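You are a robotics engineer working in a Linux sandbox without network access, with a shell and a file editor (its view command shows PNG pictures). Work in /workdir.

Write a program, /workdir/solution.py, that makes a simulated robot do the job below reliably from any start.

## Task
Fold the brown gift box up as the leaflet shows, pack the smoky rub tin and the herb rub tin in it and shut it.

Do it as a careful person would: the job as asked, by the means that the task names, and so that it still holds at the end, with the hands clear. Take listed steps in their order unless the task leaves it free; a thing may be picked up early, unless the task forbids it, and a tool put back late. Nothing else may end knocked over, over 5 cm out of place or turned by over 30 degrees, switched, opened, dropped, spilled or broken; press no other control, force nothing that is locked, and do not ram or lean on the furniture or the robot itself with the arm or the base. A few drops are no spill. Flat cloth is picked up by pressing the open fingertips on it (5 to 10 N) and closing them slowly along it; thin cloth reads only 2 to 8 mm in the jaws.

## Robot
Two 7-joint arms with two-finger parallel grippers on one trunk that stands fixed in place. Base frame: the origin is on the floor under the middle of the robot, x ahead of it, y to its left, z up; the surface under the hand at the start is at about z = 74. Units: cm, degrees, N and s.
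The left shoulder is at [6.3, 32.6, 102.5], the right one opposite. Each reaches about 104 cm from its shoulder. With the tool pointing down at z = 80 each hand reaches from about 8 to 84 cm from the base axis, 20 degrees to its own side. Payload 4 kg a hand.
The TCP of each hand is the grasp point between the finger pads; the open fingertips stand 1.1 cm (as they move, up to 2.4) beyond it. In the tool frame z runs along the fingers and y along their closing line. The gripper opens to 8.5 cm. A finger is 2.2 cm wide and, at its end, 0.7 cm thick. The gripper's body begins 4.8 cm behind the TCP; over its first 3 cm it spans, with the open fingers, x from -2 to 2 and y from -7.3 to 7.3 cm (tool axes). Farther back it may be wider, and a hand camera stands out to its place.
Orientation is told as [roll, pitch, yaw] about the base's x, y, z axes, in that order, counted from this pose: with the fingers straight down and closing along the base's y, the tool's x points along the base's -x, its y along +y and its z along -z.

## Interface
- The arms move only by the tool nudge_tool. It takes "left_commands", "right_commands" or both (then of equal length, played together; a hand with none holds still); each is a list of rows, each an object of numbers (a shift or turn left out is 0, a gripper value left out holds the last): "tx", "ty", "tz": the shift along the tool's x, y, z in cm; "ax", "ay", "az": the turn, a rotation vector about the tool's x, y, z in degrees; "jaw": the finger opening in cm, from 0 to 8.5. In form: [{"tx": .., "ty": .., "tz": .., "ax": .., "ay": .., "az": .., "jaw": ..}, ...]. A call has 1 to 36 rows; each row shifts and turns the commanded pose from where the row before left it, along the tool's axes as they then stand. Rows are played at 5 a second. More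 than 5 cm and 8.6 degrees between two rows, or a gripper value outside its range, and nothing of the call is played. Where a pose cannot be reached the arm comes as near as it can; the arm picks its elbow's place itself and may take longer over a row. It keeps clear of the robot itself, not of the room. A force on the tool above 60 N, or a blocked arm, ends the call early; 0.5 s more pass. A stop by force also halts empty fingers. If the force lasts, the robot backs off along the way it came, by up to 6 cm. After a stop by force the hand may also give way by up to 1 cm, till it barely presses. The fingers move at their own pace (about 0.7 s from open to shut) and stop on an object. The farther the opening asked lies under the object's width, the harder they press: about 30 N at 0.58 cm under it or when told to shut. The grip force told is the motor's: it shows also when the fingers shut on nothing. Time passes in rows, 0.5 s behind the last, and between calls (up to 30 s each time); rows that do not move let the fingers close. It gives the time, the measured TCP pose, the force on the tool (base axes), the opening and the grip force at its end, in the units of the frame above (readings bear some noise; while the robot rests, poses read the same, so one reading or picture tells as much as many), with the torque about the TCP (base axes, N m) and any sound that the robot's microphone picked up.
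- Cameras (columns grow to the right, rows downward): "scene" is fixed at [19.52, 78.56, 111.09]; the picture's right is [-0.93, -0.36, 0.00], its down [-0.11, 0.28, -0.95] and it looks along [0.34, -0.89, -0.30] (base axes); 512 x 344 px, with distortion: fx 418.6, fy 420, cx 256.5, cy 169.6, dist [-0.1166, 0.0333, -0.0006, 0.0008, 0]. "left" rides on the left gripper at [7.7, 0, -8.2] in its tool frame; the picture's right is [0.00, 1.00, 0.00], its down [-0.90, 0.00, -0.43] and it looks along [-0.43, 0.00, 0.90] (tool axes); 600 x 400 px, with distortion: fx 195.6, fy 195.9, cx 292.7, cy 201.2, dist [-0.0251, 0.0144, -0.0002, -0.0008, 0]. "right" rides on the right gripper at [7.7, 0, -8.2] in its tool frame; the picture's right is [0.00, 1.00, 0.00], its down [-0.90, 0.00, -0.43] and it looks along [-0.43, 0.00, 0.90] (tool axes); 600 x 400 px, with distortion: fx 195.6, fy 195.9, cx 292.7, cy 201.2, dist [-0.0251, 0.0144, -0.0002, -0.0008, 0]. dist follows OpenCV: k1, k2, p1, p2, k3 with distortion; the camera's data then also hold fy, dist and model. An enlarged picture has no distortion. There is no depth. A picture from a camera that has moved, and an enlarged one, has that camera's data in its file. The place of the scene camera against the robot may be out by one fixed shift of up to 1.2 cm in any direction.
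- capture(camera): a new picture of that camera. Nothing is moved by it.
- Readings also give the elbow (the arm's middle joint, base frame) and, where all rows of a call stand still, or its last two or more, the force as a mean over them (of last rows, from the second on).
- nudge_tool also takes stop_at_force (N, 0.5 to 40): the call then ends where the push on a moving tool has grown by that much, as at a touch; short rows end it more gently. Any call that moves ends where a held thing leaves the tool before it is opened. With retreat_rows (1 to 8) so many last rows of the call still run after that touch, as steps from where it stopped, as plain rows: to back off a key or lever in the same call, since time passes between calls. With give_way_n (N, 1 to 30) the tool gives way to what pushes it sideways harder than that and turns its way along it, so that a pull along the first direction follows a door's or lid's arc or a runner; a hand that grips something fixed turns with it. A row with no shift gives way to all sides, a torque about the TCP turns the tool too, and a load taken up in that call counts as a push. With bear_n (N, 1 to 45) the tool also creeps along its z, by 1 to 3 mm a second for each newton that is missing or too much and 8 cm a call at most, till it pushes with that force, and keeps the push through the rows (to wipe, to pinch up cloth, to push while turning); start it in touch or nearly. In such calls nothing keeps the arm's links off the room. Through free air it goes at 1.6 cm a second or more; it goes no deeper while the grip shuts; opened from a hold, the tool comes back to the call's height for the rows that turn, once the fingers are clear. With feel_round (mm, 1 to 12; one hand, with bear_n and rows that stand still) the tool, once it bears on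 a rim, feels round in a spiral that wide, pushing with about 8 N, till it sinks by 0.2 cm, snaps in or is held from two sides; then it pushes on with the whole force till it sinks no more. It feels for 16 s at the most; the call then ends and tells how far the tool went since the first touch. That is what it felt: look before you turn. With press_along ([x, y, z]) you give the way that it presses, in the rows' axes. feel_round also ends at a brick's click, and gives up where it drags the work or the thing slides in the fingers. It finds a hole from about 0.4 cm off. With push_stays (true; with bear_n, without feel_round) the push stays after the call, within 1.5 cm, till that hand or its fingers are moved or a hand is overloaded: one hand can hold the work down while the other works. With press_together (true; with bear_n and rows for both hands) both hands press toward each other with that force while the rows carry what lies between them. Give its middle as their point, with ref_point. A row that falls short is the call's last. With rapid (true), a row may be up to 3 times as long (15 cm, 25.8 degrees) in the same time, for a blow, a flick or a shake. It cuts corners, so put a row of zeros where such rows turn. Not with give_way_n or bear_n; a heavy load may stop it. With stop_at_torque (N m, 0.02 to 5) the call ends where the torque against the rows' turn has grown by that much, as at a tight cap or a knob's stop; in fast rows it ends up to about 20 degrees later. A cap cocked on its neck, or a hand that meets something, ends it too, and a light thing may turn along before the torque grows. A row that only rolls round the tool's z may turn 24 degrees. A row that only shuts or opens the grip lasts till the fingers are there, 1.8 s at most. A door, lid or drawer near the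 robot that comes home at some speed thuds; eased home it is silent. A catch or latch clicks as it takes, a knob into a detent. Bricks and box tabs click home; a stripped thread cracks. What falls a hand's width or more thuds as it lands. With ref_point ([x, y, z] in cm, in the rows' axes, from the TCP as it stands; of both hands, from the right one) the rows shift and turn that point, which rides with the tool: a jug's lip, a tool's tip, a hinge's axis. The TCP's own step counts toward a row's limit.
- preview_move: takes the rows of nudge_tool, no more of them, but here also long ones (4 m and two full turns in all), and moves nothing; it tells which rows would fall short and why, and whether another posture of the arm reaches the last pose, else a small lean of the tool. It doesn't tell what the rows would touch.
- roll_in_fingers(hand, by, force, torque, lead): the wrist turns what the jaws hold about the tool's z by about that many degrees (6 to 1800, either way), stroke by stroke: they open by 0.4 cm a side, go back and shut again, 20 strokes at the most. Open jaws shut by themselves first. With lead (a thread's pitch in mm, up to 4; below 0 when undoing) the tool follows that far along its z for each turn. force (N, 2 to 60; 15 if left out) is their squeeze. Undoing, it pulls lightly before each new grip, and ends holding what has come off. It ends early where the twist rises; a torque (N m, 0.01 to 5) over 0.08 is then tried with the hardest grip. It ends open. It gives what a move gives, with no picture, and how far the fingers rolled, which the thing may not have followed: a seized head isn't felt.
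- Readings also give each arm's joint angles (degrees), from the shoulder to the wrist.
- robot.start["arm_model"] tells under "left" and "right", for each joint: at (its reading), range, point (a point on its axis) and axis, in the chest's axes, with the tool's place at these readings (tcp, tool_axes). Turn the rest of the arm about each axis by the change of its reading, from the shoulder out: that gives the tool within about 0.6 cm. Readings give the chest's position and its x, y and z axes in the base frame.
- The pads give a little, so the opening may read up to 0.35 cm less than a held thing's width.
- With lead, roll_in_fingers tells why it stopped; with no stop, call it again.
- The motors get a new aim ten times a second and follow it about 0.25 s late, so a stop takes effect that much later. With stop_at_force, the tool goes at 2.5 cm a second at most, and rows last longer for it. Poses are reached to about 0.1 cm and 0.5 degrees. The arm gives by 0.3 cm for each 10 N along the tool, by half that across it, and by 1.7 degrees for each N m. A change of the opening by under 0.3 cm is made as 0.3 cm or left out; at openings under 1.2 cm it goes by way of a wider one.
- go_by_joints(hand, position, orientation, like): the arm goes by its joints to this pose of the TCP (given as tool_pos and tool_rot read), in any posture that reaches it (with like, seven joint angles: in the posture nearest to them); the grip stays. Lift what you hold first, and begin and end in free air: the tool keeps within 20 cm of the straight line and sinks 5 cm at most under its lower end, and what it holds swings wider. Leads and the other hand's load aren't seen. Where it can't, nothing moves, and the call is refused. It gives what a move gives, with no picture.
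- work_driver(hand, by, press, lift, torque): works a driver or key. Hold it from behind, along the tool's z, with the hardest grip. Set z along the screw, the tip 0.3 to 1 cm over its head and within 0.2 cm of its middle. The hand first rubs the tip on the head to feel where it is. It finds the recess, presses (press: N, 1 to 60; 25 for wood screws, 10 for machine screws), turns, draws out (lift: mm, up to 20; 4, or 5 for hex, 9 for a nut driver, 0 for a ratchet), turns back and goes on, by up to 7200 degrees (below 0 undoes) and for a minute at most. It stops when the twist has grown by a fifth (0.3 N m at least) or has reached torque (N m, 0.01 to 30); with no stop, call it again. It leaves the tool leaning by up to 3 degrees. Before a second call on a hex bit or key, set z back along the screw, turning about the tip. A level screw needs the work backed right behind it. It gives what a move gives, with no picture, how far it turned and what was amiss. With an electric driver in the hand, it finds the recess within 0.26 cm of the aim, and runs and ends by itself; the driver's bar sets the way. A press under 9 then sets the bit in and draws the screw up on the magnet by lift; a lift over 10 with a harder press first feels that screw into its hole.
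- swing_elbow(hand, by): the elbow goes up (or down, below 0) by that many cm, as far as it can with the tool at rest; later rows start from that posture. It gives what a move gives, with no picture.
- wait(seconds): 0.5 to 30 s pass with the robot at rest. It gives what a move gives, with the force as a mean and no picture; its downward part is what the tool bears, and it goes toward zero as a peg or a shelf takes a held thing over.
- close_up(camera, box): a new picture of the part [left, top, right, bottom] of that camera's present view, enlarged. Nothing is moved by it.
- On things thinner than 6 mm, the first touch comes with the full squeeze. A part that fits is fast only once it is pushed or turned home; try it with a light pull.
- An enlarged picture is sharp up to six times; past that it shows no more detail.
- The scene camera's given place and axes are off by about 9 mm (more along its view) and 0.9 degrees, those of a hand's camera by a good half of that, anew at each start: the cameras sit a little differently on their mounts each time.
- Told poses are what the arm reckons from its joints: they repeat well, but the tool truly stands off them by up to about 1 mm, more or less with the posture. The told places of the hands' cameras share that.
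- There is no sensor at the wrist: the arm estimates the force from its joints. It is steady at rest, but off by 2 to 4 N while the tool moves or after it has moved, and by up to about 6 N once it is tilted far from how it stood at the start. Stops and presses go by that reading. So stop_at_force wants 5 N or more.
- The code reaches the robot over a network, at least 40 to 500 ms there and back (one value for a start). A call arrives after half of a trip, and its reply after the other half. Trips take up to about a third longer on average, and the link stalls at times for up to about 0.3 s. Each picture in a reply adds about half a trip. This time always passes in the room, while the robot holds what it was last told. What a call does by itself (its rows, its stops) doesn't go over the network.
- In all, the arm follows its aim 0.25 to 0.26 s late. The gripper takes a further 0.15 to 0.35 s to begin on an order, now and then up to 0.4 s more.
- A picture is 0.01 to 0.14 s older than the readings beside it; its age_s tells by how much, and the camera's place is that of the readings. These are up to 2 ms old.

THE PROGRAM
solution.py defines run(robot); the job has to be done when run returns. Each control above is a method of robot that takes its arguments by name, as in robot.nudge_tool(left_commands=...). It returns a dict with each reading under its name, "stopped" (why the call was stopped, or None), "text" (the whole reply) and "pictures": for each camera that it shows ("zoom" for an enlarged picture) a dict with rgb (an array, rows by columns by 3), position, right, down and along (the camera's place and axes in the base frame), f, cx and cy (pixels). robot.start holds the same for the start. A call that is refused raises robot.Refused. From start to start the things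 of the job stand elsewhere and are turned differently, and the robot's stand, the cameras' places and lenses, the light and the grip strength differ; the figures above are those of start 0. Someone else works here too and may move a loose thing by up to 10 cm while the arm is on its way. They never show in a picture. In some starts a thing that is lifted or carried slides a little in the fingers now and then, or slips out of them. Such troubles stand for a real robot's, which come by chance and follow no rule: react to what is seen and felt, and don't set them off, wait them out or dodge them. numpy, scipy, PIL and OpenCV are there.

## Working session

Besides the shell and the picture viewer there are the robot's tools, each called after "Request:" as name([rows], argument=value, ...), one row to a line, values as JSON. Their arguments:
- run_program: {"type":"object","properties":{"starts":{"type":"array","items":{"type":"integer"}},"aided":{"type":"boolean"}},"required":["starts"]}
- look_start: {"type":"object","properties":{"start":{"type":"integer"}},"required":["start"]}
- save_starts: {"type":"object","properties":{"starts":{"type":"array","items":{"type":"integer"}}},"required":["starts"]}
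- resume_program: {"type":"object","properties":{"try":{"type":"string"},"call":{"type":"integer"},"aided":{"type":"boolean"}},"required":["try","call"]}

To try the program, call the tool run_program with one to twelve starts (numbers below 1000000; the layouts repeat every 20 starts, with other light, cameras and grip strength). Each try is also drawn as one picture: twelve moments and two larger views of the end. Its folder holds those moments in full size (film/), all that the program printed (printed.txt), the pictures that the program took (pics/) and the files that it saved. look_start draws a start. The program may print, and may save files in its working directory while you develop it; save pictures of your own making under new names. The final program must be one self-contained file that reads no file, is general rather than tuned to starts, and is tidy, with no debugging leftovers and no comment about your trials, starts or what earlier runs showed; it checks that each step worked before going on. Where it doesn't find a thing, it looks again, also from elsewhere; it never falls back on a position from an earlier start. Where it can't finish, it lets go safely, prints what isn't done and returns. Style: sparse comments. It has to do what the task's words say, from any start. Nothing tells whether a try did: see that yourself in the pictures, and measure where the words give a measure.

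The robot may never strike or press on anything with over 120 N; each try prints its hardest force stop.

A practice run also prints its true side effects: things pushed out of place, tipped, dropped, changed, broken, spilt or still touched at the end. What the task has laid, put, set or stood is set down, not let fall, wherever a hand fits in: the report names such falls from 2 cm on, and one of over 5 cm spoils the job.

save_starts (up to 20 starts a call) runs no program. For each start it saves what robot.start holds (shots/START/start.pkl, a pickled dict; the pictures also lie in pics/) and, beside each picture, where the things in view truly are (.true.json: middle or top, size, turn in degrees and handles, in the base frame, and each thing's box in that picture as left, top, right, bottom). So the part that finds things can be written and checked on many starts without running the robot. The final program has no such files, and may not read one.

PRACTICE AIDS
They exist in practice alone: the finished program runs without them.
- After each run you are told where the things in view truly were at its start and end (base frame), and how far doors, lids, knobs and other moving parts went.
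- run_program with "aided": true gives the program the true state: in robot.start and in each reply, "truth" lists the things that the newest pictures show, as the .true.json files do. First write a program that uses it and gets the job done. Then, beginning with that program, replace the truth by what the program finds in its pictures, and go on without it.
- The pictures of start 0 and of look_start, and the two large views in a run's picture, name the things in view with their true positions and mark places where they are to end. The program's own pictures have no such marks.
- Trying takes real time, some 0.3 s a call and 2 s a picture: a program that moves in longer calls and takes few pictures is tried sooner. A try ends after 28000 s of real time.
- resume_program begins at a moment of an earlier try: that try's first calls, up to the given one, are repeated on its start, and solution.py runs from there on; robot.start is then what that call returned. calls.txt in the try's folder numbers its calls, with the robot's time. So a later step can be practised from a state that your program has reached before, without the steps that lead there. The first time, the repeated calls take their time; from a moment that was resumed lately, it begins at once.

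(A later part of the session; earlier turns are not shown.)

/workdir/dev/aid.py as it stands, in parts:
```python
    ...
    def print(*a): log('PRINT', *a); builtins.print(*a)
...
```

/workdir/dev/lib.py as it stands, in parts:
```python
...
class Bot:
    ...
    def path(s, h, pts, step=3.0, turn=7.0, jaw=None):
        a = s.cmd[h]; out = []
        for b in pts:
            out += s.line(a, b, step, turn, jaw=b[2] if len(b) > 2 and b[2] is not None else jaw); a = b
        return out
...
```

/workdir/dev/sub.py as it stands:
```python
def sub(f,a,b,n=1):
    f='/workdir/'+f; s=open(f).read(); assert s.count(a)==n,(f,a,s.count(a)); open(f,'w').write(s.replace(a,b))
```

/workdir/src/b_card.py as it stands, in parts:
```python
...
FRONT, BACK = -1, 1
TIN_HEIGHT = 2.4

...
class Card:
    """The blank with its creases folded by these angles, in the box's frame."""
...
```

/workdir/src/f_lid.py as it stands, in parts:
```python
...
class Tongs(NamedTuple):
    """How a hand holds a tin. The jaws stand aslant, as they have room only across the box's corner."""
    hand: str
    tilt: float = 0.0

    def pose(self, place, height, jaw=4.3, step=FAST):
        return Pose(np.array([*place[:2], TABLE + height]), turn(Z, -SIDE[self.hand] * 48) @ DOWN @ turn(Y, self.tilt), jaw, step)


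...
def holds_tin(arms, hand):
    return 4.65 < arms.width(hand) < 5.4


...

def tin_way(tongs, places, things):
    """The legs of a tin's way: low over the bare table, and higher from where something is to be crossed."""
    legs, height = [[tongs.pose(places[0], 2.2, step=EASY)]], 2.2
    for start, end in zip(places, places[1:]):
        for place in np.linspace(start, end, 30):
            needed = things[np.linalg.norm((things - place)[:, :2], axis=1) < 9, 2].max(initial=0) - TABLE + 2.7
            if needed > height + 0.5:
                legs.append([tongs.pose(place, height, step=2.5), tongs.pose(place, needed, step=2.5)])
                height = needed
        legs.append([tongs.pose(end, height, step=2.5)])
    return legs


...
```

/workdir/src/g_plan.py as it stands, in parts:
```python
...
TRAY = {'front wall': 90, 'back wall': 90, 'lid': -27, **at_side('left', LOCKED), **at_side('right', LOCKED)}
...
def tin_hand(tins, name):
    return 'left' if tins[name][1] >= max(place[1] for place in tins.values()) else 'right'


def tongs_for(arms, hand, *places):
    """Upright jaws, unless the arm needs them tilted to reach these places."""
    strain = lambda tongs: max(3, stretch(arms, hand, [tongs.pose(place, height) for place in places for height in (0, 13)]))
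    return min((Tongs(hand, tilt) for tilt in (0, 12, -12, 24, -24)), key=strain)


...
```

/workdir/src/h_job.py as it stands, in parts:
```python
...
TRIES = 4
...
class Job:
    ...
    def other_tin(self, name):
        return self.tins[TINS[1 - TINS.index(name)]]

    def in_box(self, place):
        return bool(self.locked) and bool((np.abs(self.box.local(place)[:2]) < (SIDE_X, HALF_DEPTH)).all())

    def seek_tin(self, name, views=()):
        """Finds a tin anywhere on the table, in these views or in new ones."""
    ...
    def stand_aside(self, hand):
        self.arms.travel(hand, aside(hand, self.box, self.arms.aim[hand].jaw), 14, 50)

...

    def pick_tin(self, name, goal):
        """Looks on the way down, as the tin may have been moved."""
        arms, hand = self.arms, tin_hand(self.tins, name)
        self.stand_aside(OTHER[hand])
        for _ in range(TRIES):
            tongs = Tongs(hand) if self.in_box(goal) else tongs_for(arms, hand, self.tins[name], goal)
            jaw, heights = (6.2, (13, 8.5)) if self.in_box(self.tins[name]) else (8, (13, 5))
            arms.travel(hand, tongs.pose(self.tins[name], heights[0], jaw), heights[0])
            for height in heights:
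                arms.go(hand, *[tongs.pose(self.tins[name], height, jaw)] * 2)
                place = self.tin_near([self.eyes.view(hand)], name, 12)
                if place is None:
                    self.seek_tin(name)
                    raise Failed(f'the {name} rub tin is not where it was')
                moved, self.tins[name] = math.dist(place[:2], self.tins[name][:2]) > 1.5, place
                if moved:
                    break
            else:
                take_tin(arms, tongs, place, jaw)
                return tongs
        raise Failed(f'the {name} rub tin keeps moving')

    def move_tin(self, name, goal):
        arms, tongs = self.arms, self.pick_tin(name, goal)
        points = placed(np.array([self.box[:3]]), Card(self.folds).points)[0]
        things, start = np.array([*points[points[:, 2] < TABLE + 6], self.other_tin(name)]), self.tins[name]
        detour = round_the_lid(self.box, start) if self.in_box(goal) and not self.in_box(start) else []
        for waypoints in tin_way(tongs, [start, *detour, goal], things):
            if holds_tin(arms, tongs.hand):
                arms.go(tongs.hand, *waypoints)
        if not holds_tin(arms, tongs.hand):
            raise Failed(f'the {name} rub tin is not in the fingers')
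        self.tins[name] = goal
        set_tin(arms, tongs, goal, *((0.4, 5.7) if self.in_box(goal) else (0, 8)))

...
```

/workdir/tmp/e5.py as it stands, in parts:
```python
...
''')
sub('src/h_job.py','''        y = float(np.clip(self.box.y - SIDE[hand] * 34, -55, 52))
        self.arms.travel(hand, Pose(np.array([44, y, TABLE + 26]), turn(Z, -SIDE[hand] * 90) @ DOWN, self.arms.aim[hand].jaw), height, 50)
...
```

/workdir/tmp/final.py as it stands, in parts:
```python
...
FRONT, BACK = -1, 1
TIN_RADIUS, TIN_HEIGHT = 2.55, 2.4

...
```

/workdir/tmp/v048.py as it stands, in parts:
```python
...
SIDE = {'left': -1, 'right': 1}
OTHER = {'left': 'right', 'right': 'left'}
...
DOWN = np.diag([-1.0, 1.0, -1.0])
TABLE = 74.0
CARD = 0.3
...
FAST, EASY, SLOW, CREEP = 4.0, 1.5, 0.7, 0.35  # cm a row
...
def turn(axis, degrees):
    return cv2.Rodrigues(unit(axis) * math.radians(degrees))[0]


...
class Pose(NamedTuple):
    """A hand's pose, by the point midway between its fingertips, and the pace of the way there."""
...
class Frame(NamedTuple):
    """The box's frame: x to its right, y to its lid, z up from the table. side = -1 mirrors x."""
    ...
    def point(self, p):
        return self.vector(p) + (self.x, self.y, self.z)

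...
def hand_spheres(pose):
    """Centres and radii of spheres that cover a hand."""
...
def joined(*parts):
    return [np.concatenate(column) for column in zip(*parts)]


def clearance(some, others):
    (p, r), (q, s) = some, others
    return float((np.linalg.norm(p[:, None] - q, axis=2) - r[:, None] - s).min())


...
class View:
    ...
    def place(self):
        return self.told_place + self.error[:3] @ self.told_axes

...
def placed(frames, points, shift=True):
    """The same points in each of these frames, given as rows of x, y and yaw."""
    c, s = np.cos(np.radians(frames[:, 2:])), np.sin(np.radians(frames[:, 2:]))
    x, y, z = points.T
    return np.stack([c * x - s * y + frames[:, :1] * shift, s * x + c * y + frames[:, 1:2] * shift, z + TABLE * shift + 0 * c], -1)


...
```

View /workdir/tmp/a.png

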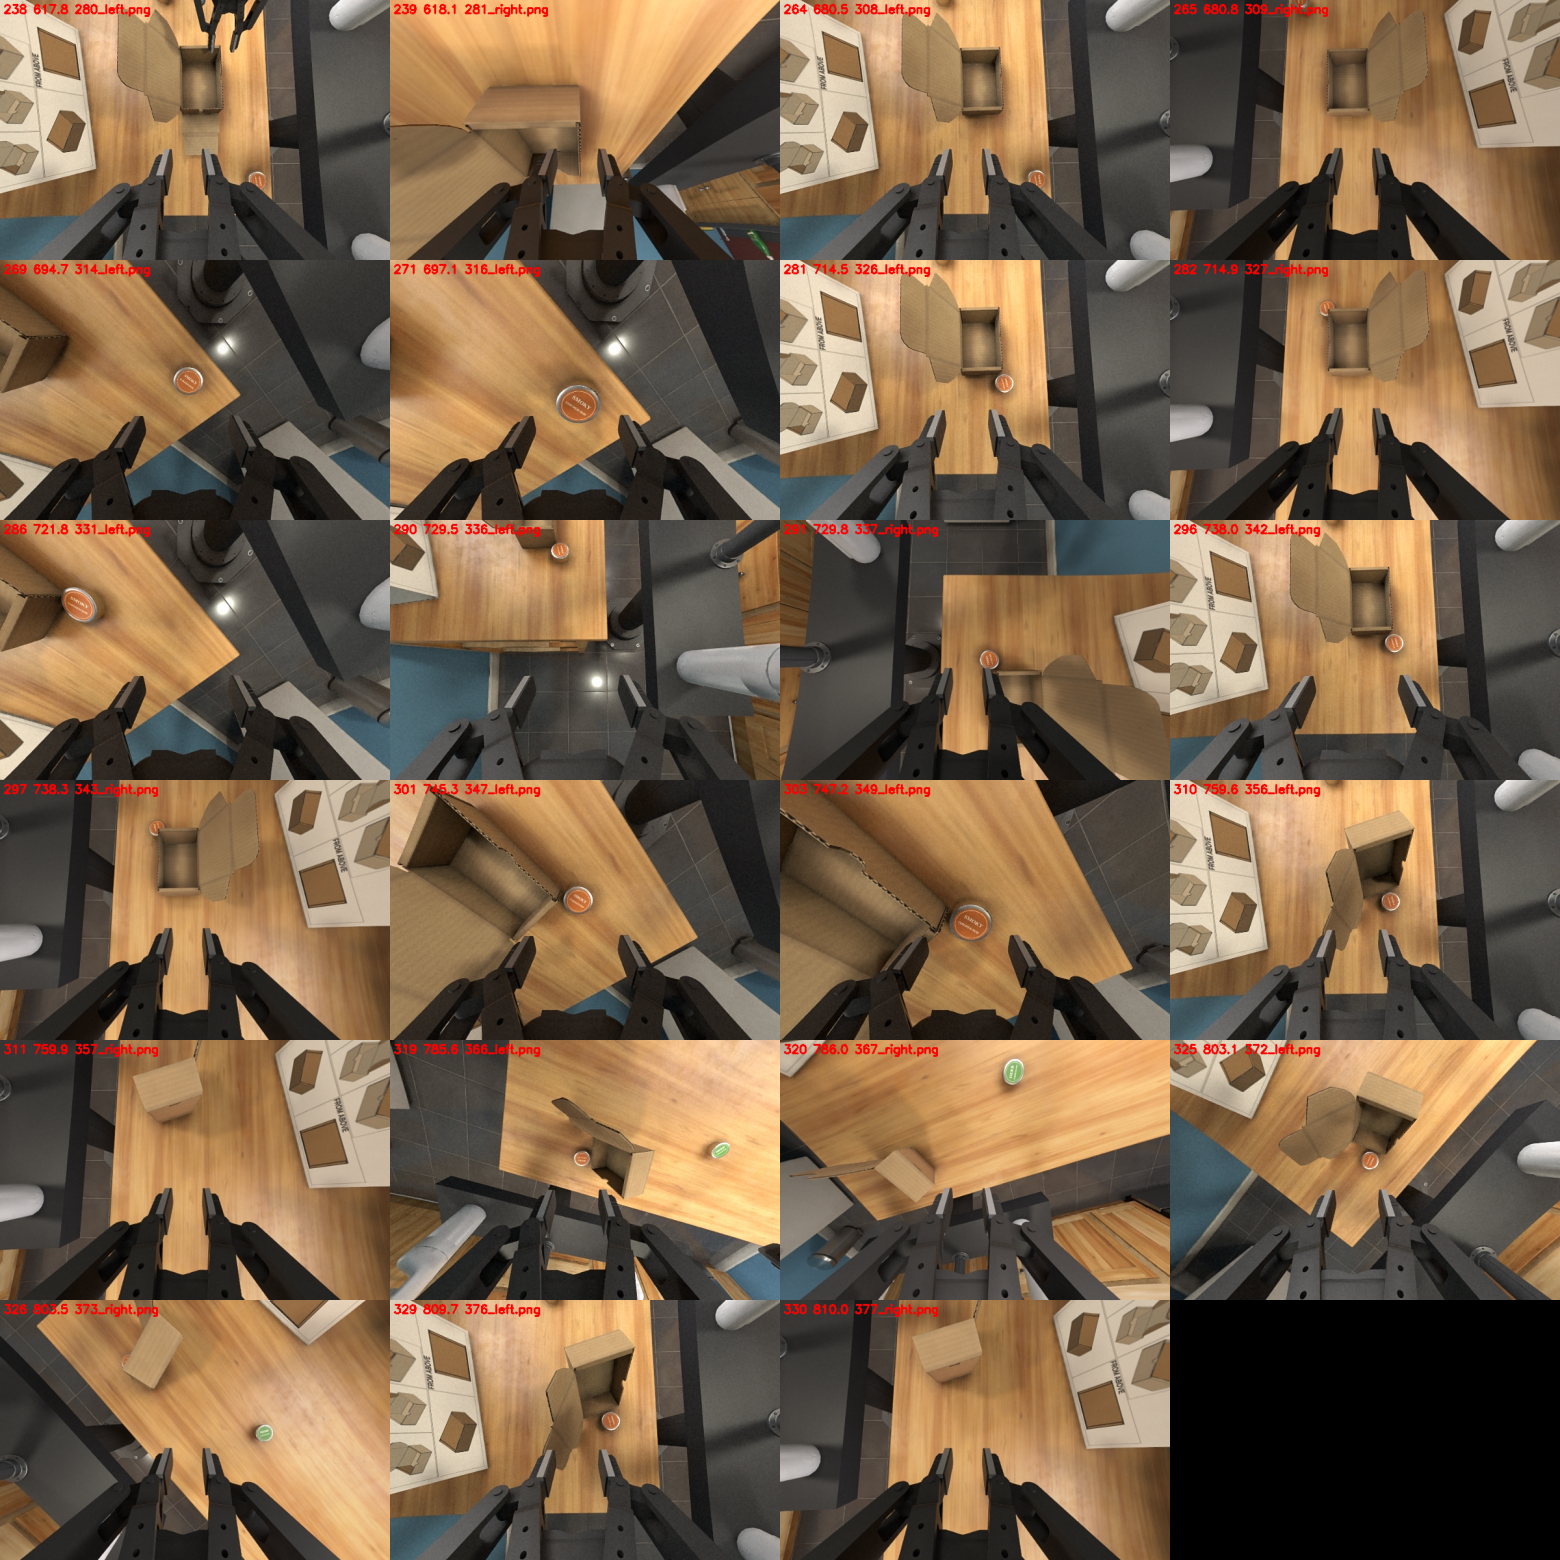

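```bash
cd /workdir && python3 - <<'E'
import sys; sys.path.insert(0,'dev')
from sub import sub
f='src/f_lid.py'
sub(f,'''    """How a hand holds a tin. The jaws stand aslant, as they have room only across the box's corner."""
    hand: str
    tilt: float = 0.0

    def pose(self, place, height, jaw=4.3, step=FAST):
        return Pose(np.array([*place[:2], TABLE + height]), turn(Z, -SIDE[self.hand] * 48) @ DOWN @ turn(Y, self.tilt), jaw, step)
''','''    """How a hand holds a tin. As a rule the jaws stand aslant, for in the box they have room only across its corner."""
    hand: str
    tilt: float = 0.0
    yaw: float = 48.0

    def pose(self, place, height, jaw=4.3, step=FAST):
        return Pose(np.array([*place[:2], TABLE + height]), turn(Z, -SIDE[self.hand] * self.yaw) @ DOWN @ turn(Y, self.tilt), jaw, step)

    def gap(self, place, jaw, things):
        return clearance(joined(*[hand_spheres(self.pose(place, height, jaw)) for height in (0.8, 2.5, 4, 6, 8, 10, 13)]), things)

    def turned_clear(self, place, jaw, things):
        """These tongs, turned as far as need be to go down beside the things."""
        turned = (self._replace(yaw=self.yaw + by) for by in range(-45, 166, 15))
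        return max(turned, key=lambda one: min(one.gap(place, jaw, things), 1.5) - abs(one.yaw - self.yaw) / 200)
''')
sub(f,'''def tin_way(tongs, places, things):
    """The legs of a tin's way: low over the bare table, and higher from where something is to be crossed."""
    legs, height = [[tongs.pose(places[0], 2.2, step=EASY)]], 2.2
''','''def tin_way(taking, tongs, places, things):
    """The legs of a tin's way: low over the bare table, and higher from where something is to be crossed or the jaws have to turn."""
    height = 2.2 if taking == tongs else 8.5
    legs = [[taking.pose(places[0], height, step=EASY)]]
''')
f='src/h_job.py'
sub(f,'''    def pick_tin(self, name, goal):
        """Looks on the way down, as the tin may have been moved."""
        arms, hand = self.arms, tin_hand(self.tins, name)
        self.stand_aside(OTHER[hand])
        for _ in range(TRIES):
            tongs = Tongs(hand) if self.in_box(goal) else tongs_for(arms, hand, self.tins[name], goal)
            jaw, heights = (6.2, (13, 8.5)) if self.in_box(self.tins[name]) else (8, (13, 5))
''','''    def card_points(self):
        return placed(np.array([self.box[:3]]), Card(self.folds).points)[0]

    def pick_tin(self, name, goal):
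        """Looks on the way down, as the tin may have been moved."""
        arms, hand, points = self.arms, tin_hand(self.tins, name), self.card_points()
        raised = points[points[:, 2] > TABLE + 0.7]
        things = np.array([*raised, self.other_tin(name)]), np.r_[[CARD / 2] * len(raised), TIN_RADIUS]
        self.stand_aside(OTHER[hand])
        for _ in range(TRIES):
            tongs = Tongs(hand) if self.in_box(goal) else tongs_for(arms, hand, self.tins[name], goal)
            jaw, heights = (8, (13, 5)) if tongs.gap(self.tins[name], 8, things) > 1.5 else (6.2, (13, 8.5))
            tongs = tongs.turned_clear(self.tins[name], jaw, things)
''')
sub(f,'''        arms, tongs = self.arms, self.pick_tin(name, goal)
        points = placed(np.array([self.box[:3]]), Card(self.folds).points)[0]
''','''        arms, taking, points = self.arms, self.pick_tin(name, goal), self.card_points()
        tongs = Tongs(taking.hand) if self.in_box(goal) else taking
''')
sub(f,"tin_way(tongs, [start","tin_way(taking, tongs, [start")
sub(f,'''        if not holds_tin(arms, tongs.hand):
            raise''','''        if not holds_tin(arms, tongs.hand):
            self.seek_tin(name)
            raise''')
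sub('src/b_card.py','TIN_HEIGHT = 2.4','TIN_RADIUS, TIN_HEIGHT = 2.55, 2.4')
E
cat > tmp/q8.py <<'E'
import glob
for f in sorted(glob.glob('/workdir/src/*.py')): exec(open(f).read())
box=Frame(48,-2,270); P=placed(np.array([box[:3]]),Card(TRAY).points)[0]; P=P[P[:,2]>TABLE+.7]; things=P,np.full(len(P),.15)
xs=[-24,-21,-18,-16,-14,-12.5,-11.1,-9,-7,-5,-2.5,0,3]
print('     ',*[f'{x:8}' for x in xs])
for y in (18,15,12,9,7.9,5,2.4,0,-2.4,-5,-7.9,-10,-13):
    row=[]
    for x in xs:
        dx,dy=max(abs(x)-8.5,0),max(abs(y)-5.3,0)
        if math.hypot(dx,dy)<2.5 and not(abs(x)<5.1 and abs(y)<2.5): row.append(' '*8); continue
        p=box.point((x,y,0)); t=Tongs('left'); jaw=8 if t.gap(p,8,things)>1.5 else 6.2; t=t.turned_clear(p,jaw,things)
        row.append(f'{t.yaw:3.0f}:{min(9,t.gap(p,jaw,things)):4.1f}')
    print(f'{y:5}',*row)
E
python3 tmp/q8.py; cat dev/resume.py; cat tmp/x.py
```

```text
           -24      -21      -18      -16      -14    -12.5    -11.1       -9       -7       -5     -2.5        0        3
   18  48: 5.2  48: 2.9  48: 1.6  63: 1.6  93: 1.9 108: 2.1 108: 1.6 153: 1.9 153: 1.2 138: 0.7 138:-0.1 123:-0.3 123:-0.0
   15  48: 4.1  33: 2.6  18: 1.6   3: 1.7 153: 1.1 138: 0.1 123:-0.5   3:-0.4  18:-0.9  18:-1.3  18:-1.4  18:-1.4  63:-1.4
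   12  48: 4.2  48: 1.4  18: 3.0  18: 1.3  33:-0.0  48:-0.8  48:-0.9  48:-1.9  48:-3.6  48:-4.1  48:-4.2  48:-4.2  48:-4.2
    9  48: 5.4  48: 3.2  48: 2.1  48: 0.2  48:-1.8  48:-3.2  48:-3.8  48:-3.6  48:-3.7  48:-3.3  48:-3.3  48:-3.3  48:-3.3
  7.9  48: 6.0  48: 4.0  48: 2.2  48: 0.2  48:-1.8  48:-3.3  48:-3.5  48:-2.8  48:-3.9  48:-2.4  48:-2.4  48:-2.4  48:-2.4
    5  48: 6.7  48: 3.7  63: 2.3  78: 0.8  78:-0.8  48:-1.5  48:-1.6                                                      
  2.4  48: 6.7  48: 3.7  63: 2.0  93: 2.4 108: 1.1 108: 0.6 108:-0.6                    78:-0.4  78:-0.4  18:-0.4  78:-0.4
    0  48: 7.2  48: 4.4  48: 2.0  33: 2.0 108: 2.5 108: 1.0  78:-0.3                    18:-0.7  48: 0.0  18: 1.5  48:-0.1
 -2.4  48: 8.2  48: 5.8  48: 4.0  48: 2.3  63: 1.9  78: 1.5  93: 1.3                    78:-0.4  78:-0.4   3: 0.8  78:-0.4
   -5  48: 9.0  48: 7.3  48: 4.3  48: 2.3  63: 1.9  78: 1.5 108: 1.7                                                      
 -7.9  48: 9.0  48: 7.3  48: 4.3  48: 2.3  63: 1.9  78: 1.5 108: 2.4 138: 1.8 168: 1.5   3: 0.8   3: 0.8   3: 0.8   3: 0.7
  -10  48: 9.0  48: 7.3  48: 4.3  48: 2.3  63: 1.9  18: 1.5  18: 1.7  18: 1.7  18: 1.7  18: 1.7  18: 1.7  18: 1.7  18: 1.7
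  -13  48: 9.0  48: 7.9  48: 5.3  48: 3.6  48: 2.4  48: 1.9  48: 2.0  48: 2.0  48: 2.0  48: 2.0  48: 2.0  48: 2.0  48: 2.0
"""resume.py RUN T: writes tmp/state.py, which makes run() go on from the look nearest to T; prints the call."""
import sys,pickle,zlib,base64
def recs(p):
    f=open(p,'rb')
    while True:
        try: yield pickle.load(f)
        except EOFError: return
if __name__=='__main__':
    run,T=sys.argv[1],float(sys.argv[2]); R=list(recs(f'/workdir/runs/{run}/rec.pk'))
    s=min((d for k,d in R if k=='state'),key=lambda d:abs(d['t']-T))
    model=pickle.load(open('/workdir/shots/17/start.pkl','rb'))['arm_model']
    open('/workdir/tmp/state.py','w').write(f'''
import zlib, base64
STATE, MODEL = _pickle.loads(zlib.decompress(base64.b64decode({base64.b64encode(zlib.compress(pickle.dumps((s,model))))!r})))
def resumed(robot):
    robot.start.setdefault('arm_model', MODEL); robot.start.setdefault('chest position', [0, 0, 102.47]); _take(robot.start)
    job = Job(robot); load_state(job, STATE); job.views = [job.eyes.view(h) for h in HANDS]; return job
def main(job): go_on(job)
def run(robot):
    try: main(resumed(robot))
    except Exception:
        import traceback; log(traceback.format_exc())
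''')
    print([l for l in open(f'/workdir/runs/{run}/calls.txt') if f" {s['t']:.1f} s" in l], {k:round(v) for k,v in s['folds'].items()})

def run(robot):
    arms = Arms.__new__(Arms); arms.robot = robot; arms.reading = robot.start; arms.heard = ''
    box = Frame(35.3, 3.8, -72.4); handle = Handle('right', -X, 2.5)
    pusher = lambda *a: edge_pusher(box, handle, *a)
    arms.aim = {'right': pusher(0, 1.6, -0.2), 'left': arms.measured('left')}; arms.wanted = dict(arms.aim); arms.jaw = {'left': 0, 'right': 4.0}
    try: arms.go('right', pusher(4, 1.6, 0, 0.1), *[pusher(angle, 1.6, 0, SLOW) for angle in (12, 20, 28, 34)])
    except Failed as e: print(e)
    r = arms.reading; T = {t['name']: t for t in r['truth']}
    print(r['t'], r['left_ft_force'], r['right_ft_force'], T['brown gift box']['centre'], T.get('brown gift box front wall', {}).get('now'))
```

```bash
cd /workdir && md5sum solution.py tmp/v048.py && cat src/*.py | md5sum && wc -l src/*.py && ls runs | tail -30
```

```text
0f3a94ca5d5ddc3108c7aae92ad999db  solution.py
0f3a94ca5d5ddc3108c7aae92ad999db  tmp/v048.py
1fbd76847f43a96dd7d63474c81a8c46  -
  311 src/a_core.py
   83 src/b_card.py
  259 src/c_eyes.py
  143 src/d_moves.py
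  101 src/e_sides.py
  165 src/f_lid.py
  166 src/g_plan.py
  405 src/h_job.py
 1633 total
044_start185
045_start185
046_start185
047_start185
047_start193
047_start198
048_start200
048_start201
048_start202
048_start203
048_start204
048_start206
048_start207
048_start208
048_start209
048_start210
048_start211
048_start213
049_start205
049_start212
049_start214
049_start215
049_start216
049_start217
049_start218
049_start219
049_start222
049_start229
049_start231
049_start233
```

```bash
cd /workdir && cat src/f_lid.py src/h_job.py
```

```text
def lid_way(angle):
    """Along the lid or its tuck, tipped forward from upright by this angle."""
    return along(90 + angle, BACK)


def lid_face(angle):
    return -inward(90 + angle, BACK)


def on_lid(x, reach, angle):
    return on_wall(x, WALL, 90, end=BACK) + lid_way(angle) * reach


def lid_corner(box, angle, jaw=0.0, step=SLOW, cant=42):
    """Jaws on the lid's corner, between the tuck and a wing."""
    return box.pose(on_lid(4.0, LID - 1.6, angle), lid_way(angle) * cos(cant) + X * sin(cant), X, jaw, step)


def over_lid(box, angle):
    return lid_corner(box, -12, 7.0, FAST)._replace(tip=lid_corner(box, angle).backed(2.5).tip).backed(6.5)


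def take_lid(arms, hand, box, angle):
    reach = over_lid(box.of(hand), angle).backed(-8, step=EASY)
    arms.go(hand, reach, lid_corner(box.of(hand), -14, 3.0).backed(0.5))
    arms.go(hand, *[lid_corner(box.of(hand), -12)] * 4)


def drop_lid(arms, hand, box, angle):
    free = lid_corner(box.of(hand), angle, 3.0, EASY)
    arms.go(hand, free.but(jaw=0.0), free, free)
    arms.go(hand, free.backed(9))


def fold_wing(arms, hand, box, lid=-12, last=172):
    box = box.of(hand)

    def finger(angle, step=EASY, gap=0.0):
        point = on_lid(WING_X + 3.3 * cos(angle), 6.0, lid) - lid_face(lid) * 3.3 * sin(angle)
        normal = X * sin(angle) + lid_face(lid) * cos(angle)
        up = lid_way(lid) * cos(58) + X * sin(58) - lid_face(lid) * np.interp(angle, [0, 160], [0, 0.25])
        return touching(box, point + normal * gap, normal, up, turn(up, 35 * box.side) @ -Y, step)

    first = finger(-5, gap=1.2)
    arms.travel(hand, first.backed(7, step=FAST), 16)
    arms.go(hand, first, *[finger(angle, EASY if angle < 100 else SLOW) for angle in (*range(0, last - 5, 20), last)])
    arms.go(hand, *[finger(angle) for angle in range(last - 20, 70, -20)], finger(80, gap=1.0), finger(80, FAST, 1.0).backed(8))


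def tuck_grip(box, lid, tuck, jaw=0.0, step=SLOW, cant=20):
    way_up = lid_way(lid + tuck)
    return box.pose(on_lid(0.5, LID, lid) + way_up * 1.3, way_up * cos(cant) + X * sin(cant), X, jaw, step)


def carry_by_lid(arms, hand, frames):
    arms.go(hand, *[lid_corner(frame.of(hand), -12).but(Z * 0.3) for frame in frames], lid_corner(frames[-1].of(hand), -12))


def drop_lid_upward(arms, hand, box):
    loose, upright = lid_corner(box.of(hand), -15, 1.8, EASY), tuck_grip(box.of(hand), -18, 0, 3.0, EASY)
    arms.go(hand, loose, loose, upright, upright.backed(6))


def over_tuck(box, lid):
    return tuck_grip(box, -15, 0, 5.0, FAST)._replace(tip=tuck_grip(box, lid, 0).tip).backed(6)


def take_tuck(arms, hand, box, lid):
    arms.go(hand, over_tuck(box.of(hand), lid).backed(-6, step=EASY), tuck_grip(box.of(hand), -15, 0, 2.5))
    arms.go(hand, *[tuck_grip(box.of(hand), -15, 0)] * 3)


def bend_tuck(arms, hand, box, last=112):
    """The tuck is bent no farther than need be, for its spring keeps the lid shut. Then it draws the lid half down."""
    grip = lambda *args: tuck_grip(box.of(hand), *args)
    arms.go(hand, *[grip(-15 - tuck / 9, tuck).but(-Z * 0.2) for tuck in range(14, last + 1, 14)])
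    arms.go(hand, *[grip(lid, np.interp(lid, [-20, 20, 58], [90, 55, 28])).but(-Z * 0.2) for lid in range(-20, 59, 13)])
    free = grip(28, 52, 3.0, EASY)
    arms.go(hand, grip(43, 40), grip(28, 52), free, free)
    arms.go(hand, free.backed(6))


def backstop(box, gap, step):
    return touching(box, (2, HALF_DEPTH + gap, 4.2), Y, (0.82, 0.42, 0.38), -Y, step)


def tucking(box, lid, tuck, step=SLOW, gap=0.0, jaw=4.5, reach=3.2):
    """The front finger is on the tuck; the rear one stands over the lid."""
    face = lid_face(lid + tuck)
    point = on_lid(2, LID, lid) + lid_way(lid + tuck) * reach + face * (CARD / 2 + gap)
    below = reach * sin(tuck) - CARD / 2 * cos(tuck) + CARD / 2 + 0.2
    tilt = max(0, lid - 90 + math.degrees(math.asin(min(1, below / jaw))))
    across = np.array([0, cos(tilt), sin(tilt)])
    return box.pose(point + across * jaw / 2, (0, -sin(tilt), cos(tilt)), -X, jaw, step)


def tuck_in(arms, hand, box):
    box, other = box.of(OTHER[hand]), OTHER[hand]
    arms.travel(other, backstop(box, 1.8, FAST).backed(5), 14)
    arms.go(other, backstop(box, 1.8, EASY), backstop(box, 0, SLOW))
    arms.travel(hand, tucking(box, 26, 55, FAST, 2.5), 22)
    arms.go(hand, *[tucking(box, *angles) for angles in ((26, 55), (36, 65), (44, 78), (50, 92))])
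    arms.go(hand, *[tucking(box, *angles) for angles in ((53, 104), (55, 116))])
    arms.go(hand, *[tucking(box, *angles, CREEP) for angles in ((61, 116), (67, 113))])
    press = lambda y, z, step=SLOW: box.pose((2, y, z), Z, -X, 4.5, step)
    arms.go(hand, press(-3.3, 7.3), press(-4.0, 6.6), press(-4.0, 5.3))
    arms.go(hand, press(-4.0, 8), press(-4.0, 14, FAST))
    arms.go(other, backstop(box, 1.5, EASY), backstop(box, 1.5, FAST).backed(10))


class Tongs(NamedTuple):
    """How a hand holds a tin. As a rule the jaws stand aslant, for in the box they have room only across its corner."""
    hand: str
    tilt: float = 0.0
    yaw: float = 48.0

    def pose(self, place, height, jaw=4.3, step=FAST):
        return Pose(np.array([*place[:2], TABLE + height]), turn(Z, -SIDE[self.hand] * self.yaw) @ DOWN @ turn(Y, self.tilt), jaw, step)

    def gap(self, place, jaw, things):
        return clearance(joined(*[hand_spheres(self.pose(place, height, jaw)) for height in (0.8, 2.5, 4, 6, 8, 10, 13)]), things)

    def turned_clear(self, place, jaw, things):
        """These tongs, turned as far as need be to go down beside the things."""
        turned = (self._replace(yaw=self.yaw + by) for by in range(-45, 166, 15))
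        return max(turned, key=lambda one: min(one.gap(place, jaw, things), 1.5) - abs(one.yaw - self.yaw) / 200)


def take_tin(arms, tongs, place, jaw):
    height = place[2] - TABLE - TIN_HEIGHT + 0.8
    arms.go(tongs.hand, tongs.pose(place, height + 3.2, jaw, EASY), tongs.pose(place, height, jaw, EASY))
    arms.go(tongs.hand, *[tongs.pose(place, height)] * 3)


def holds_tin(arms, hand):
    return 4.65 < arms.width(hand) < 5.4


def round_the_lid(box, start):
    """Places by which a tin from behind the box gets to its side."""
    x, y, _ = box.local(start)
    x = math.copysign(max(abs(x), 22), x)
    return [box.point((x, y, 0)), box.point((math.copysign(22, x), min(y, 6), 0)), box.point((math.copysign(17, x), 0, 0))] if y > 2 else []


def tin_way(taking, tongs, places, things):
    """The legs of a tin's way: low over the bare table, and higher from where something is to be crossed or the jaws have to turn."""
    height = 2.2 if taking == tongs else 8.5
    legs = [[taking.pose(places[0], height, step=EASY)]]
    for start, end in zip(places, places[1:]):
        for place in np.linspace(start, end, 30):
            needed = things[np.linalg.norm((things - place)[:, :2], axis=1) < 9, 2].max(initial=0) - TABLE + 2.7
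            if needed > height + 0.5:
                legs.append([tongs.pose(place, height, step=2.5), tongs.pose(place, needed, step=2.5)])
                height = needed
        legs.append([tongs.pose(end, height, step=2.5)])
    return legs


def set_tin(arms, tongs, place, floor, jaw):
    arms.go(tongs.hand, tongs.pose(place, floor + 2, step=EASY), tongs.pose(place, floor + 0.75, step=CREEP))
    arms.go(tongs.hand, *[tongs.pose(place, floor + 0.75, jaw, EASY)] * 3)
    arms.go(tongs.hand, tongs.pose(place, 9, jaw, EASY))


TINS = ('smoky', 'herb')
TRIES = 4


def lookout(hand, target, jaw, yaw=90, tilt=30, distance=39):
    """The pose in which a hand's camera sees this point clear of the fingers."""
    R = turn(Z, -SIDE[hand] * yaw) @ DOWN @ turn(Y, tilt)
    return Pose(target + R @ (distance * sin(6) - 7.7, 0, 8.2 + finger_length(jaw) - distance), R, jaw)


class Eyes:
    def __init__(self, arms):
        self.arms = arms
        self.errors = {hand: np.zeros(6) for hand in HANDS}

    def view(self, hand, reply=None):
        reply = reply or self.arms.robot.capture(camera=hand)
        return View(reply['pictures'][hand], self.errors[hand], self.arms.spheres())

    def look(self, target, yaw=90, tilt=30, apart=0):
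        """Both hands' views of a point. The hand that is more in the other's way moves first; one that is held up goes again."""
        arms = self.arms
        turns = sorted(HANDS, key=lambda one: SIDE[one] * (target[1] - arms.aim[one].tip[1]))
        for hand in itertools.islice(turns, TRIES):
            try:
                arms.travel(hand, lookout(hand, target - Y * SIDE[hand] * apart, arms.aim[hand].jaw, yaw, tilt), 24, 50)
            except Failed:
                turns.append(hand)
        return [self.view(hand) for hand in HANDS]

    def look_again(self, target, count):
        return self.look(target, *((90, 30, 0), (200, 0, 15), (130, 20, 5))[count % 3])


class Job:
    def __init__(self, robot):
        self.arms = Arms(robot)
        self.eyes = Eyes(self.arms)
        self.troubles = Failed, robot.Refused
        self.box = self.bench = self.plan = None
        self.views, self.lifts, self.folds, self.tins, self.locked = [], [], {}, {}, set()

    def survey(self):
        """Finds the flat blank. Its views from all round also tell how the cameras sit on their mounts."""
        card, errors = Card({}), list(self.eyes.errors.values())
        anywhere = lambda views: search(views, card, Frame(48, 0, 0), 27.5, 180, True)
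        views = [self.eyes.view(hand, self.arms.robot.start) for hand in HANDS]
        box = anywhere(views)
        for count in range(TRIES):
            target = np.clip(box.point((0, 5, 0)), (36, -25, 0), (58, 25, TABLE))
            views += self.eyes.look_again(target, 1 + count // 2) + self.eyes.look(target)
            for error in errors:
                error[:] = 0
            box = fit(views[-4:], anywhere(views[-1:] if count % 2 else views[-2:]), {}, errors=errors, reaches=(12, 9, 6, 4, 3))
            kept = [view for view in views if match([view], card, best_frame([view], card, box, 1, 2)) > 0.3]
            box = fit(kept, box, {}, errors=errors, reaches=(6, 4, 3, 2, 1.5))
            if all(match([view], card, box) > 0.35 for view in views[-4:]):
                self.box, self.views, self.bench = box, kept, Bench(kept, box)
                return
        raise Failed('the blank is not to be seen')

    def look(self, *outcomes):
        """Finds the box anew, and the angles of the creases that a step may have changed."""
        for count in range(TRIES):
            views = self.eyes.look_again(self.box.point((0, 3, 1)), count)
            box, folds, quality = locate(views, self.box, self.folds, outcomes or [{}])
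            if quality > 0.35:
                self.box, self.folds, self.views = box, folds, views
                return
        raise Failed('the box is not to be seen')

    def tin_near(self, views, name, reach):
        place = find_tin(views, name, self.tins[name][:2], (reach, reach))
        if place is not None and self.in_box(place):
            place = find_tin(views, name, place[:2], (2, 2), TABLE + CARD)
        return place

    def other_tin(self, name):
        return self.tins[TINS[1 - TINS.index(name)]]

    def in_box(self, place):
        return bool(self.locked) and bool((np.abs(self.box.local(place)[:2]) < (SIDE_X, HALF_DEPTH)).all())

    def seek_tin(self, name, views=()):
        """Finds a tin anywhere on the table, in these views or in new ones."""
        near = np.clip(self.tins.get(name, self.box)[:2], (38, -24), (56, 18))
        looks = (self.eyes.look(np.array([*target, TABLE])) for target in (near, (45, 18), (45, -24), (56, 0), (38, 0)))
        for seen in itertools.chain([views] if views else [], looks):
            place = find_tin(seen, name)
            if place is not None:
                self.tins[name] = place
                return
        raise Failed(f'the {name} rub tin is not to be seen')

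    def stand_aside(self, hand):
        self.arms.travel(hand, aside(hand, self.box, self.arms.aim[hand].jaw), 14, 50)

    def release(self, hand):
        """A hand that is still low opens and draws back; a tin is first lowered on to what is under it."""
        arms, here = self.arms, self.arms.aim[hand]
        if holds_tin(arms, hand) and arms.reading[hand + '_grasp_force'] > 10:
            arms.go(hand, here.but(Z * (TABLE + 0.6 - here.tip[2]), step=SLOW), stop_at_force=8)
        if arms.aim[hand].tip[2] < TABLE + 20 and arms.width(hand) > 0.1 and arms.reading[hand + '_grasp_force'] > 10:
            free = arms.measured(hand, min(arms.width(hand) + 2, OPEN))
            arms.go(hand, free, free, free)
            arms.go(hand, free.backed(7, step=EASY))

    def let_go(self):
        for hand in HANDS:
            with contextlib.suppress(*self.troubles):
                self.release(hand)

    def see_to(self, done, step, *outcomes):
        """Takes a step and looks at its outcome, until it is done."""
        for _ in range(TRIES):
            if done():
                return
            try:
                step()
            except self.troubles as trouble:
                print(f'Trying again: {trouble}')
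                self.let_go()
            self.look(*outcomes)
        if not done():
            raise Failed('it did not work in several tries')

    def card_points(self):
        return placed(np.array([self.box[:3]]), Card(self.folds).points)[0]

    def pick_tin(self, name, goal):
        """Looks on the way down, as the tin may have been moved."""
        arms, hand, points = self.arms, tin_hand(self.tins, name), self.card_points()
        raised = points[points[:, 2] > TABLE + 0.7]
        things = np.array([*raised, self.other_tin(name)]), np.r_[[CARD / 2] * len(raised), TIN_RADIUS]
        self.stand_aside(OTHER[hand])
        for _ in range(TRIES):
            tongs = Tongs(hand) if self.in_box(goal) else tongs_for(arms, hand, self.tins[name], goal)
            jaw, heights = (8, (13, 5)) if tongs.gap(self.tins[name], 8, things) > 1.5 else (6.2, (13, 8.5))
            tongs = tongs.turned_clear(self.tins[name], jaw, things)
            arms.travel(hand, tongs.pose(self.tins[name], heights[0], jaw), heights[0])
            for height in heights:
                arms.go(hand, *[tongs.pose(self.tins[name], height, jaw)] * 2)
                place = self.tin_near([self.eyes.view(hand)], name, 12)
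                if place is None:
                    self.seek_tin(name)
                    raise Failed(f'the {name} rub tin is not where it was')
                moved, self.tins[name] = math.dist(place[:2], self.tins[name][:2]) > 1.5, place
                if moved:
                    break
            else:
                take_tin(arms, tongs, place, jaw)
                return tongs
        raise Failed(f'the {name} rub tin keeps moving')

    def move_tin(self, name, goal):
        arms, taking, points = self.arms, self.pick_tin(name, goal), self.card_points()
        tongs = Tongs(taking.hand) if self.in_box(goal) else taking
        things, start = np.array([*points[points[:, 2] < TABLE + 6], self.other_tin(name)]), self.tins[name]
        detour = round_the_lid(self.box, start) if self.in_box(goal) and not self.in_box(start) else []
        for waypoints in tin_way(taking, tongs, [start, *detour, goal], things):
            if holds_tin(arms, tongs.hand):
                arms.go(tongs.hand, *waypoints)
        if not holds_tin(arms, tongs.hand):
            self.seek_tin(name)
            raise Failed(f'the {name} rub tin is not in the fingers')
        self.tins[name] = goal
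        set_tin(arms, tongs, goal, *((0.4, 5.7) if self.in_box(goal) else (0, 8)))

    def follow_tins(self):
        for name in TINS:
            place = self.tin_near(self.views, name, 13)
            if place is not None:
                self.tins[name] = place
            elif self.in_box(self.tins[name]):
                self.seek_tin(name, self.views)

    def parking(self):
        self.follow_tins()
        return plan_parking(self.arms, self.bench, self.tins, self.plan.swept) or {}

    def park_tin(self):
        self.move_tin(*next(iter(self.parking().items())))

    def clear_table(self):
        self.see_to(lambda: not self.parking(), self.park_tin)

    def check_place(self):
        """A last look before a hand goes down, as the box may have been moved."""
        views, card = [self.eyes.view(hand) for hand in HANDS], Card(self.folds)
        near = best_frame(views, card, self.box)
        if match(views, card, near) < 0.3 or not close(near, self.box, 0.8, 3):
            raise Failed('the box has been moved')

    def hold(self, handle):
        angle = self.folds['front wall']
        self.arms.travel(handle.hand, over_handle(self.box, handle, angle), 24)
        self.check_place()
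        take_handle(self.arms, self.box, handle, angle)
        self.check_grip(handle.hand)

    def check_grip(self, hand):
        if not 0.1 < self.arms.width(hand) < 0.7:
            raise Failed(f'the card is not in the {hand} hand')

    def lift_front(self):
        arms, first = self.arms, self.box
        self.plan = make_plan(arms, self.bench, first, self.tins, self.lifts)
        self.clear_table()
        if not close(first, self.box, 2, 5):
            raise Failed('the blank has been moved')
        box, (handle, bearing, camera) = self.box, self.plan[:3]
        self.lifts.append((handle.hand, bearing, camera))
        for hand in HANDS:
            self.stand_aside(hand)
        arms.travel(handle.hand, edge_pusher(box, handle, 0, -1.2, 3, FAST))
        arms.travel(OTHER[handle.hand], anchor(box, handle, bearing, camera, 3))
        self.check_place()
        lift_front_wall(arms, box, handle, bearing, camera)
        self.stand_aside(OTHER[handle.hand])
        self.check_grip(handle.hand)
        self.folds['front wall'] = 70

    def handle_angle(self):
        return max(self.folds['front wall'], 72)

    def carry_to(self, goal):
        """The hand has the front wall."""
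        handle = self.plan.handle
        carry(self.arms, handle, route(self.bench, Card(self.folds), self.box, goal), self.handle_angle())
        self.check_grip(handle.hand)
        self.box = goal

    def fold_front(self):
        if self.folds.get('front wall', 0) < 35:
            self.lift_front()
        else:
            self.stand_aside(OTHER[self.plan.handle.hand])
            self.hold(self.plan.handle)
        self.carry_to(self.plan.back)
        overfold(self.arms, self.box, self.plan.handle)
        drop_handle(self.arms, self.box, self.plan.handle)

    def shift(self, goal):
        self.stand_aside(OTHER[self.plan.handle.hand])
        self.hold(self.plan.handle)
        self.carry_to(goal)
        drop_handle(self.arms, self.box, self.plan.handle, self.handle_angle())

    def bring(self, goal, step):
        self.see_to(lambda: close(self.box, goal, 3, 8), lambda: step(goal))

    def fold_back(self):
        arms, handle = self.arms, self.plan.handle
        self.bring(self.plan.back, self.shift)
        self.stand_aside(OTHER[handle.hand])
        self.hold(handle)
        wall = self.folds.get('back wall', 0)
        lid = wall + self.folds.get('lid', 0)
        height = lid_grip(self.box, 0, wall, lid).tip[2] - TABLE
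        if height < 5:
            clamp_flat_lid(arms, self.box, handle, height)
        else:
            clamp_raised_lid(arms, self.box, handle, wall, lid)
        for hand in HANDS:
            self.check_grip(hand)
        fold_back_wall(arms, self.box, handle, wall, lid)
        drop_handle(arms, self.box, handle)

    def hold_down(self, hand):
        """The other hand holds the front wall upright and the floor down, so that this one can work at its side."""
        self.clear_table()
        self.bring(self.plan.sides, self.shift)
        box, handle, angle = self.box.of(hand), side_holder(hand), self.folds['front wall']
        self.arms.travel(handle.hand, over_handle(box, handle, angle), 24)
        self.check_place()
        take_handle(self.arms, box, handle, angle)
        self.check_grip(handle.hand)
        press_handle(self.arms, box, handle, 90)
        return box, handle

    def ears_out(self, hand):
        return [end for end, name in ((BACK, 'back'), (FRONT, 'front')) if self.folds.get(f'{hand} {name} ear', 0) < 60]

    def fold_ears(self, hand):
        box, handle = self.hold_down(hand)
        # A back wall that leans in jams its ear on the side flap. Till an ear props it up, the holding hand leans on it.
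        unpropped = all(len(self.ears_out(one)) == 2 for one in HANDS)
        for end in self.ears_out(hand):
            press_handle(self.arms, box, handle, *((100, 112, 123) if unpropped and end == BACK else (90,)))
            if not fold_ear(self.arms, hand, box, end):
                break
        press_handle(self.arms, box, handle, 90)
        drop_handle(self.arms, box, handle, 76)

    def side_up(self, hand):
        return self.folds.get(f'{hand} outer wall', 0) >= 82

    def fold_side(self, hand):
        """A side that stays up without a click of its tab is pressed home once more."""
        self.locked.discard(hand)
        box, handle = self.hold_down(hand)
        half_rolled = self.folds.get(f'{hand} wall top', 0) + self.folds.get(f'{hand} inner wall', 0) > 45
        if half_rolled:
            catch_side(self.arms, hand, box)
        else:
            raise_side(self.arms, hand, box, handle, self.side_up(OTHER[hand]))
        roll_inner_wall(self.arms, hand, box, 90 if half_rolled else 0)
        if lock_inner_wall(self.arms, hand, box) or self.side_up(hand):
            self.locked.add(hand)
        drop_handle(self.arms, box, handle, 88)

    def tin_spot(self, name):
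        """Where a tin belongs: at the end of the box that the other one leaves free."""
        other = self.other_tin(name)
        side = -np.sign(self.box.local(other)[0]) if self.in_box(other) else SIDE[tin_hand(self.tins, name)]
        return self.box.point((2.9 * side, 0.2, 0))

    def packed(self, name):
        self.follow_tins()
        return self.in_box(self.tins[name]) and self.box.local(self.tins[name])[0] * np.sign(self.box.local(self.tin_spot(name))[0]) > 2.4

    def pack(self, name):
        self.move_tin(name, self.tin_spot(name))

    def lid_angle(self):
        return self.folds['lid'] + 1.6 * (self.folds['back wall'] - 90)

    def hold_lid(self, hand):
        self.arms.travel(hand, over_lid(self.box.of(hand), self.lid_angle()), 26)
        self.check_place()
        take_lid(self.arms, hand, self.box, self.lid_angle())
        self.check_grip(hand)

    def bend_wing(self, hand):
        self.hold_lid(OTHER[hand])
        fold_wing(self.arms, hand, self.box)
        drop_lid(self.arms, OTHER[hand], self.box, -18)

    def shift_by_lid(self, goal):
        hand = self.plan.closer
        self.stand_aside(OTHER[hand])
        self.hold_lid(hand)
        carry_by_lid(self.arms, hand, route(self.bench, Card(self.folds), self.box, goal))
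        self.check_grip(hand)
        self.box = goal
        drop_lid_upward(self.arms, hand, goal)

    def fold_tuck(self):
        hand = self.plan.closer
        self.stand_aside(OTHER[hand])
        self.arms.travel(hand, over_tuck(self.box.of(hand), self.lid_angle()), 26)
        self.check_place()
        take_tuck(self.arms, hand, self.box, self.lid_angle())
        self.check_grip(hand)
        bend_tuck(self.arms, hand, self.box)

    def shut(self):
        self.stand_aside(self.plan.closer)
        tuck_in(self.arms, self.plan.closer, self.box)

    def steps(self):
        """Does the job, and names each part of it before it begins."""
        folded = lambda name, least: lambda: self.folds.get(name, 0) >= least
        yield 'finding the blank and the tins'
        self.survey()
        for name in TINS:
            self.seek_tin(name, self.views)
        yield 'folding the front wall'
        self.see_to(folded('front wall', 55), self.fold_front, {'front wall': 66})
        yield 'folding the back wall'
        self.see_to(folded('back wall', 83), self.fold_back, STANDING, BUCKLED)
        for hand in HANDS:
            yield f'folding the {hand} ears'
            self.see_to(lambda: not self.ears_out(hand), lambda: self.fold_ears(hand), at_side(hand, EARS_IN))
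        for hand in HANDS[::-1]:
            yield f'locking the {hand} side wall'
            self.see_to(lambda: hand in self.locked and self.side_up(hand), lambda: self.fold_side(hand),
                        {**at_side(hand, LOCKED), 'front wall': 86, 'back wall': 89}, *[at_side(hand, sprung) for sprung in SPRUNG])
            self.folds.update(at_side(hand, LOCKED))
        for name in TINS:
            yield f'packing the {name} rub tin'
            self.see_to(lambda: self.packed(name), lambda: self.pack(name))
        for hand in (self.plan.closer, OTHER[self.plan.closer]):
            yield f'folding the {hand} wing'
            self.see_to(folded(f'{hand} wing', 76), lambda: self.bend_wing(hand), {'lid': -24, f'{hand} wing': 87})
        yield 'bending the tuck'
        self.bring(self.plan.closing, self.shift_by_lid)
        self.see_to(folded('tuck', 35), self.fold_tuck, {'lid': 25, 'tuck': 51})
        yield 'shutting the lid'
        self.see_to(folded('lid', 84), self.shut, {'lid': 90, 'tuck': 88})


def run(robot):
    job, part = Job(robot), None
    try:
        for part in job.steps():
            pass
    except job.troubles as trouble:
        print(f'Not done, from {part} on: {trouble}')
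        job.let_go()
        for hand in HANDS:
            with contextlib.suppress(*job.troubles):
                job.arms.rise(hand, 24)
```

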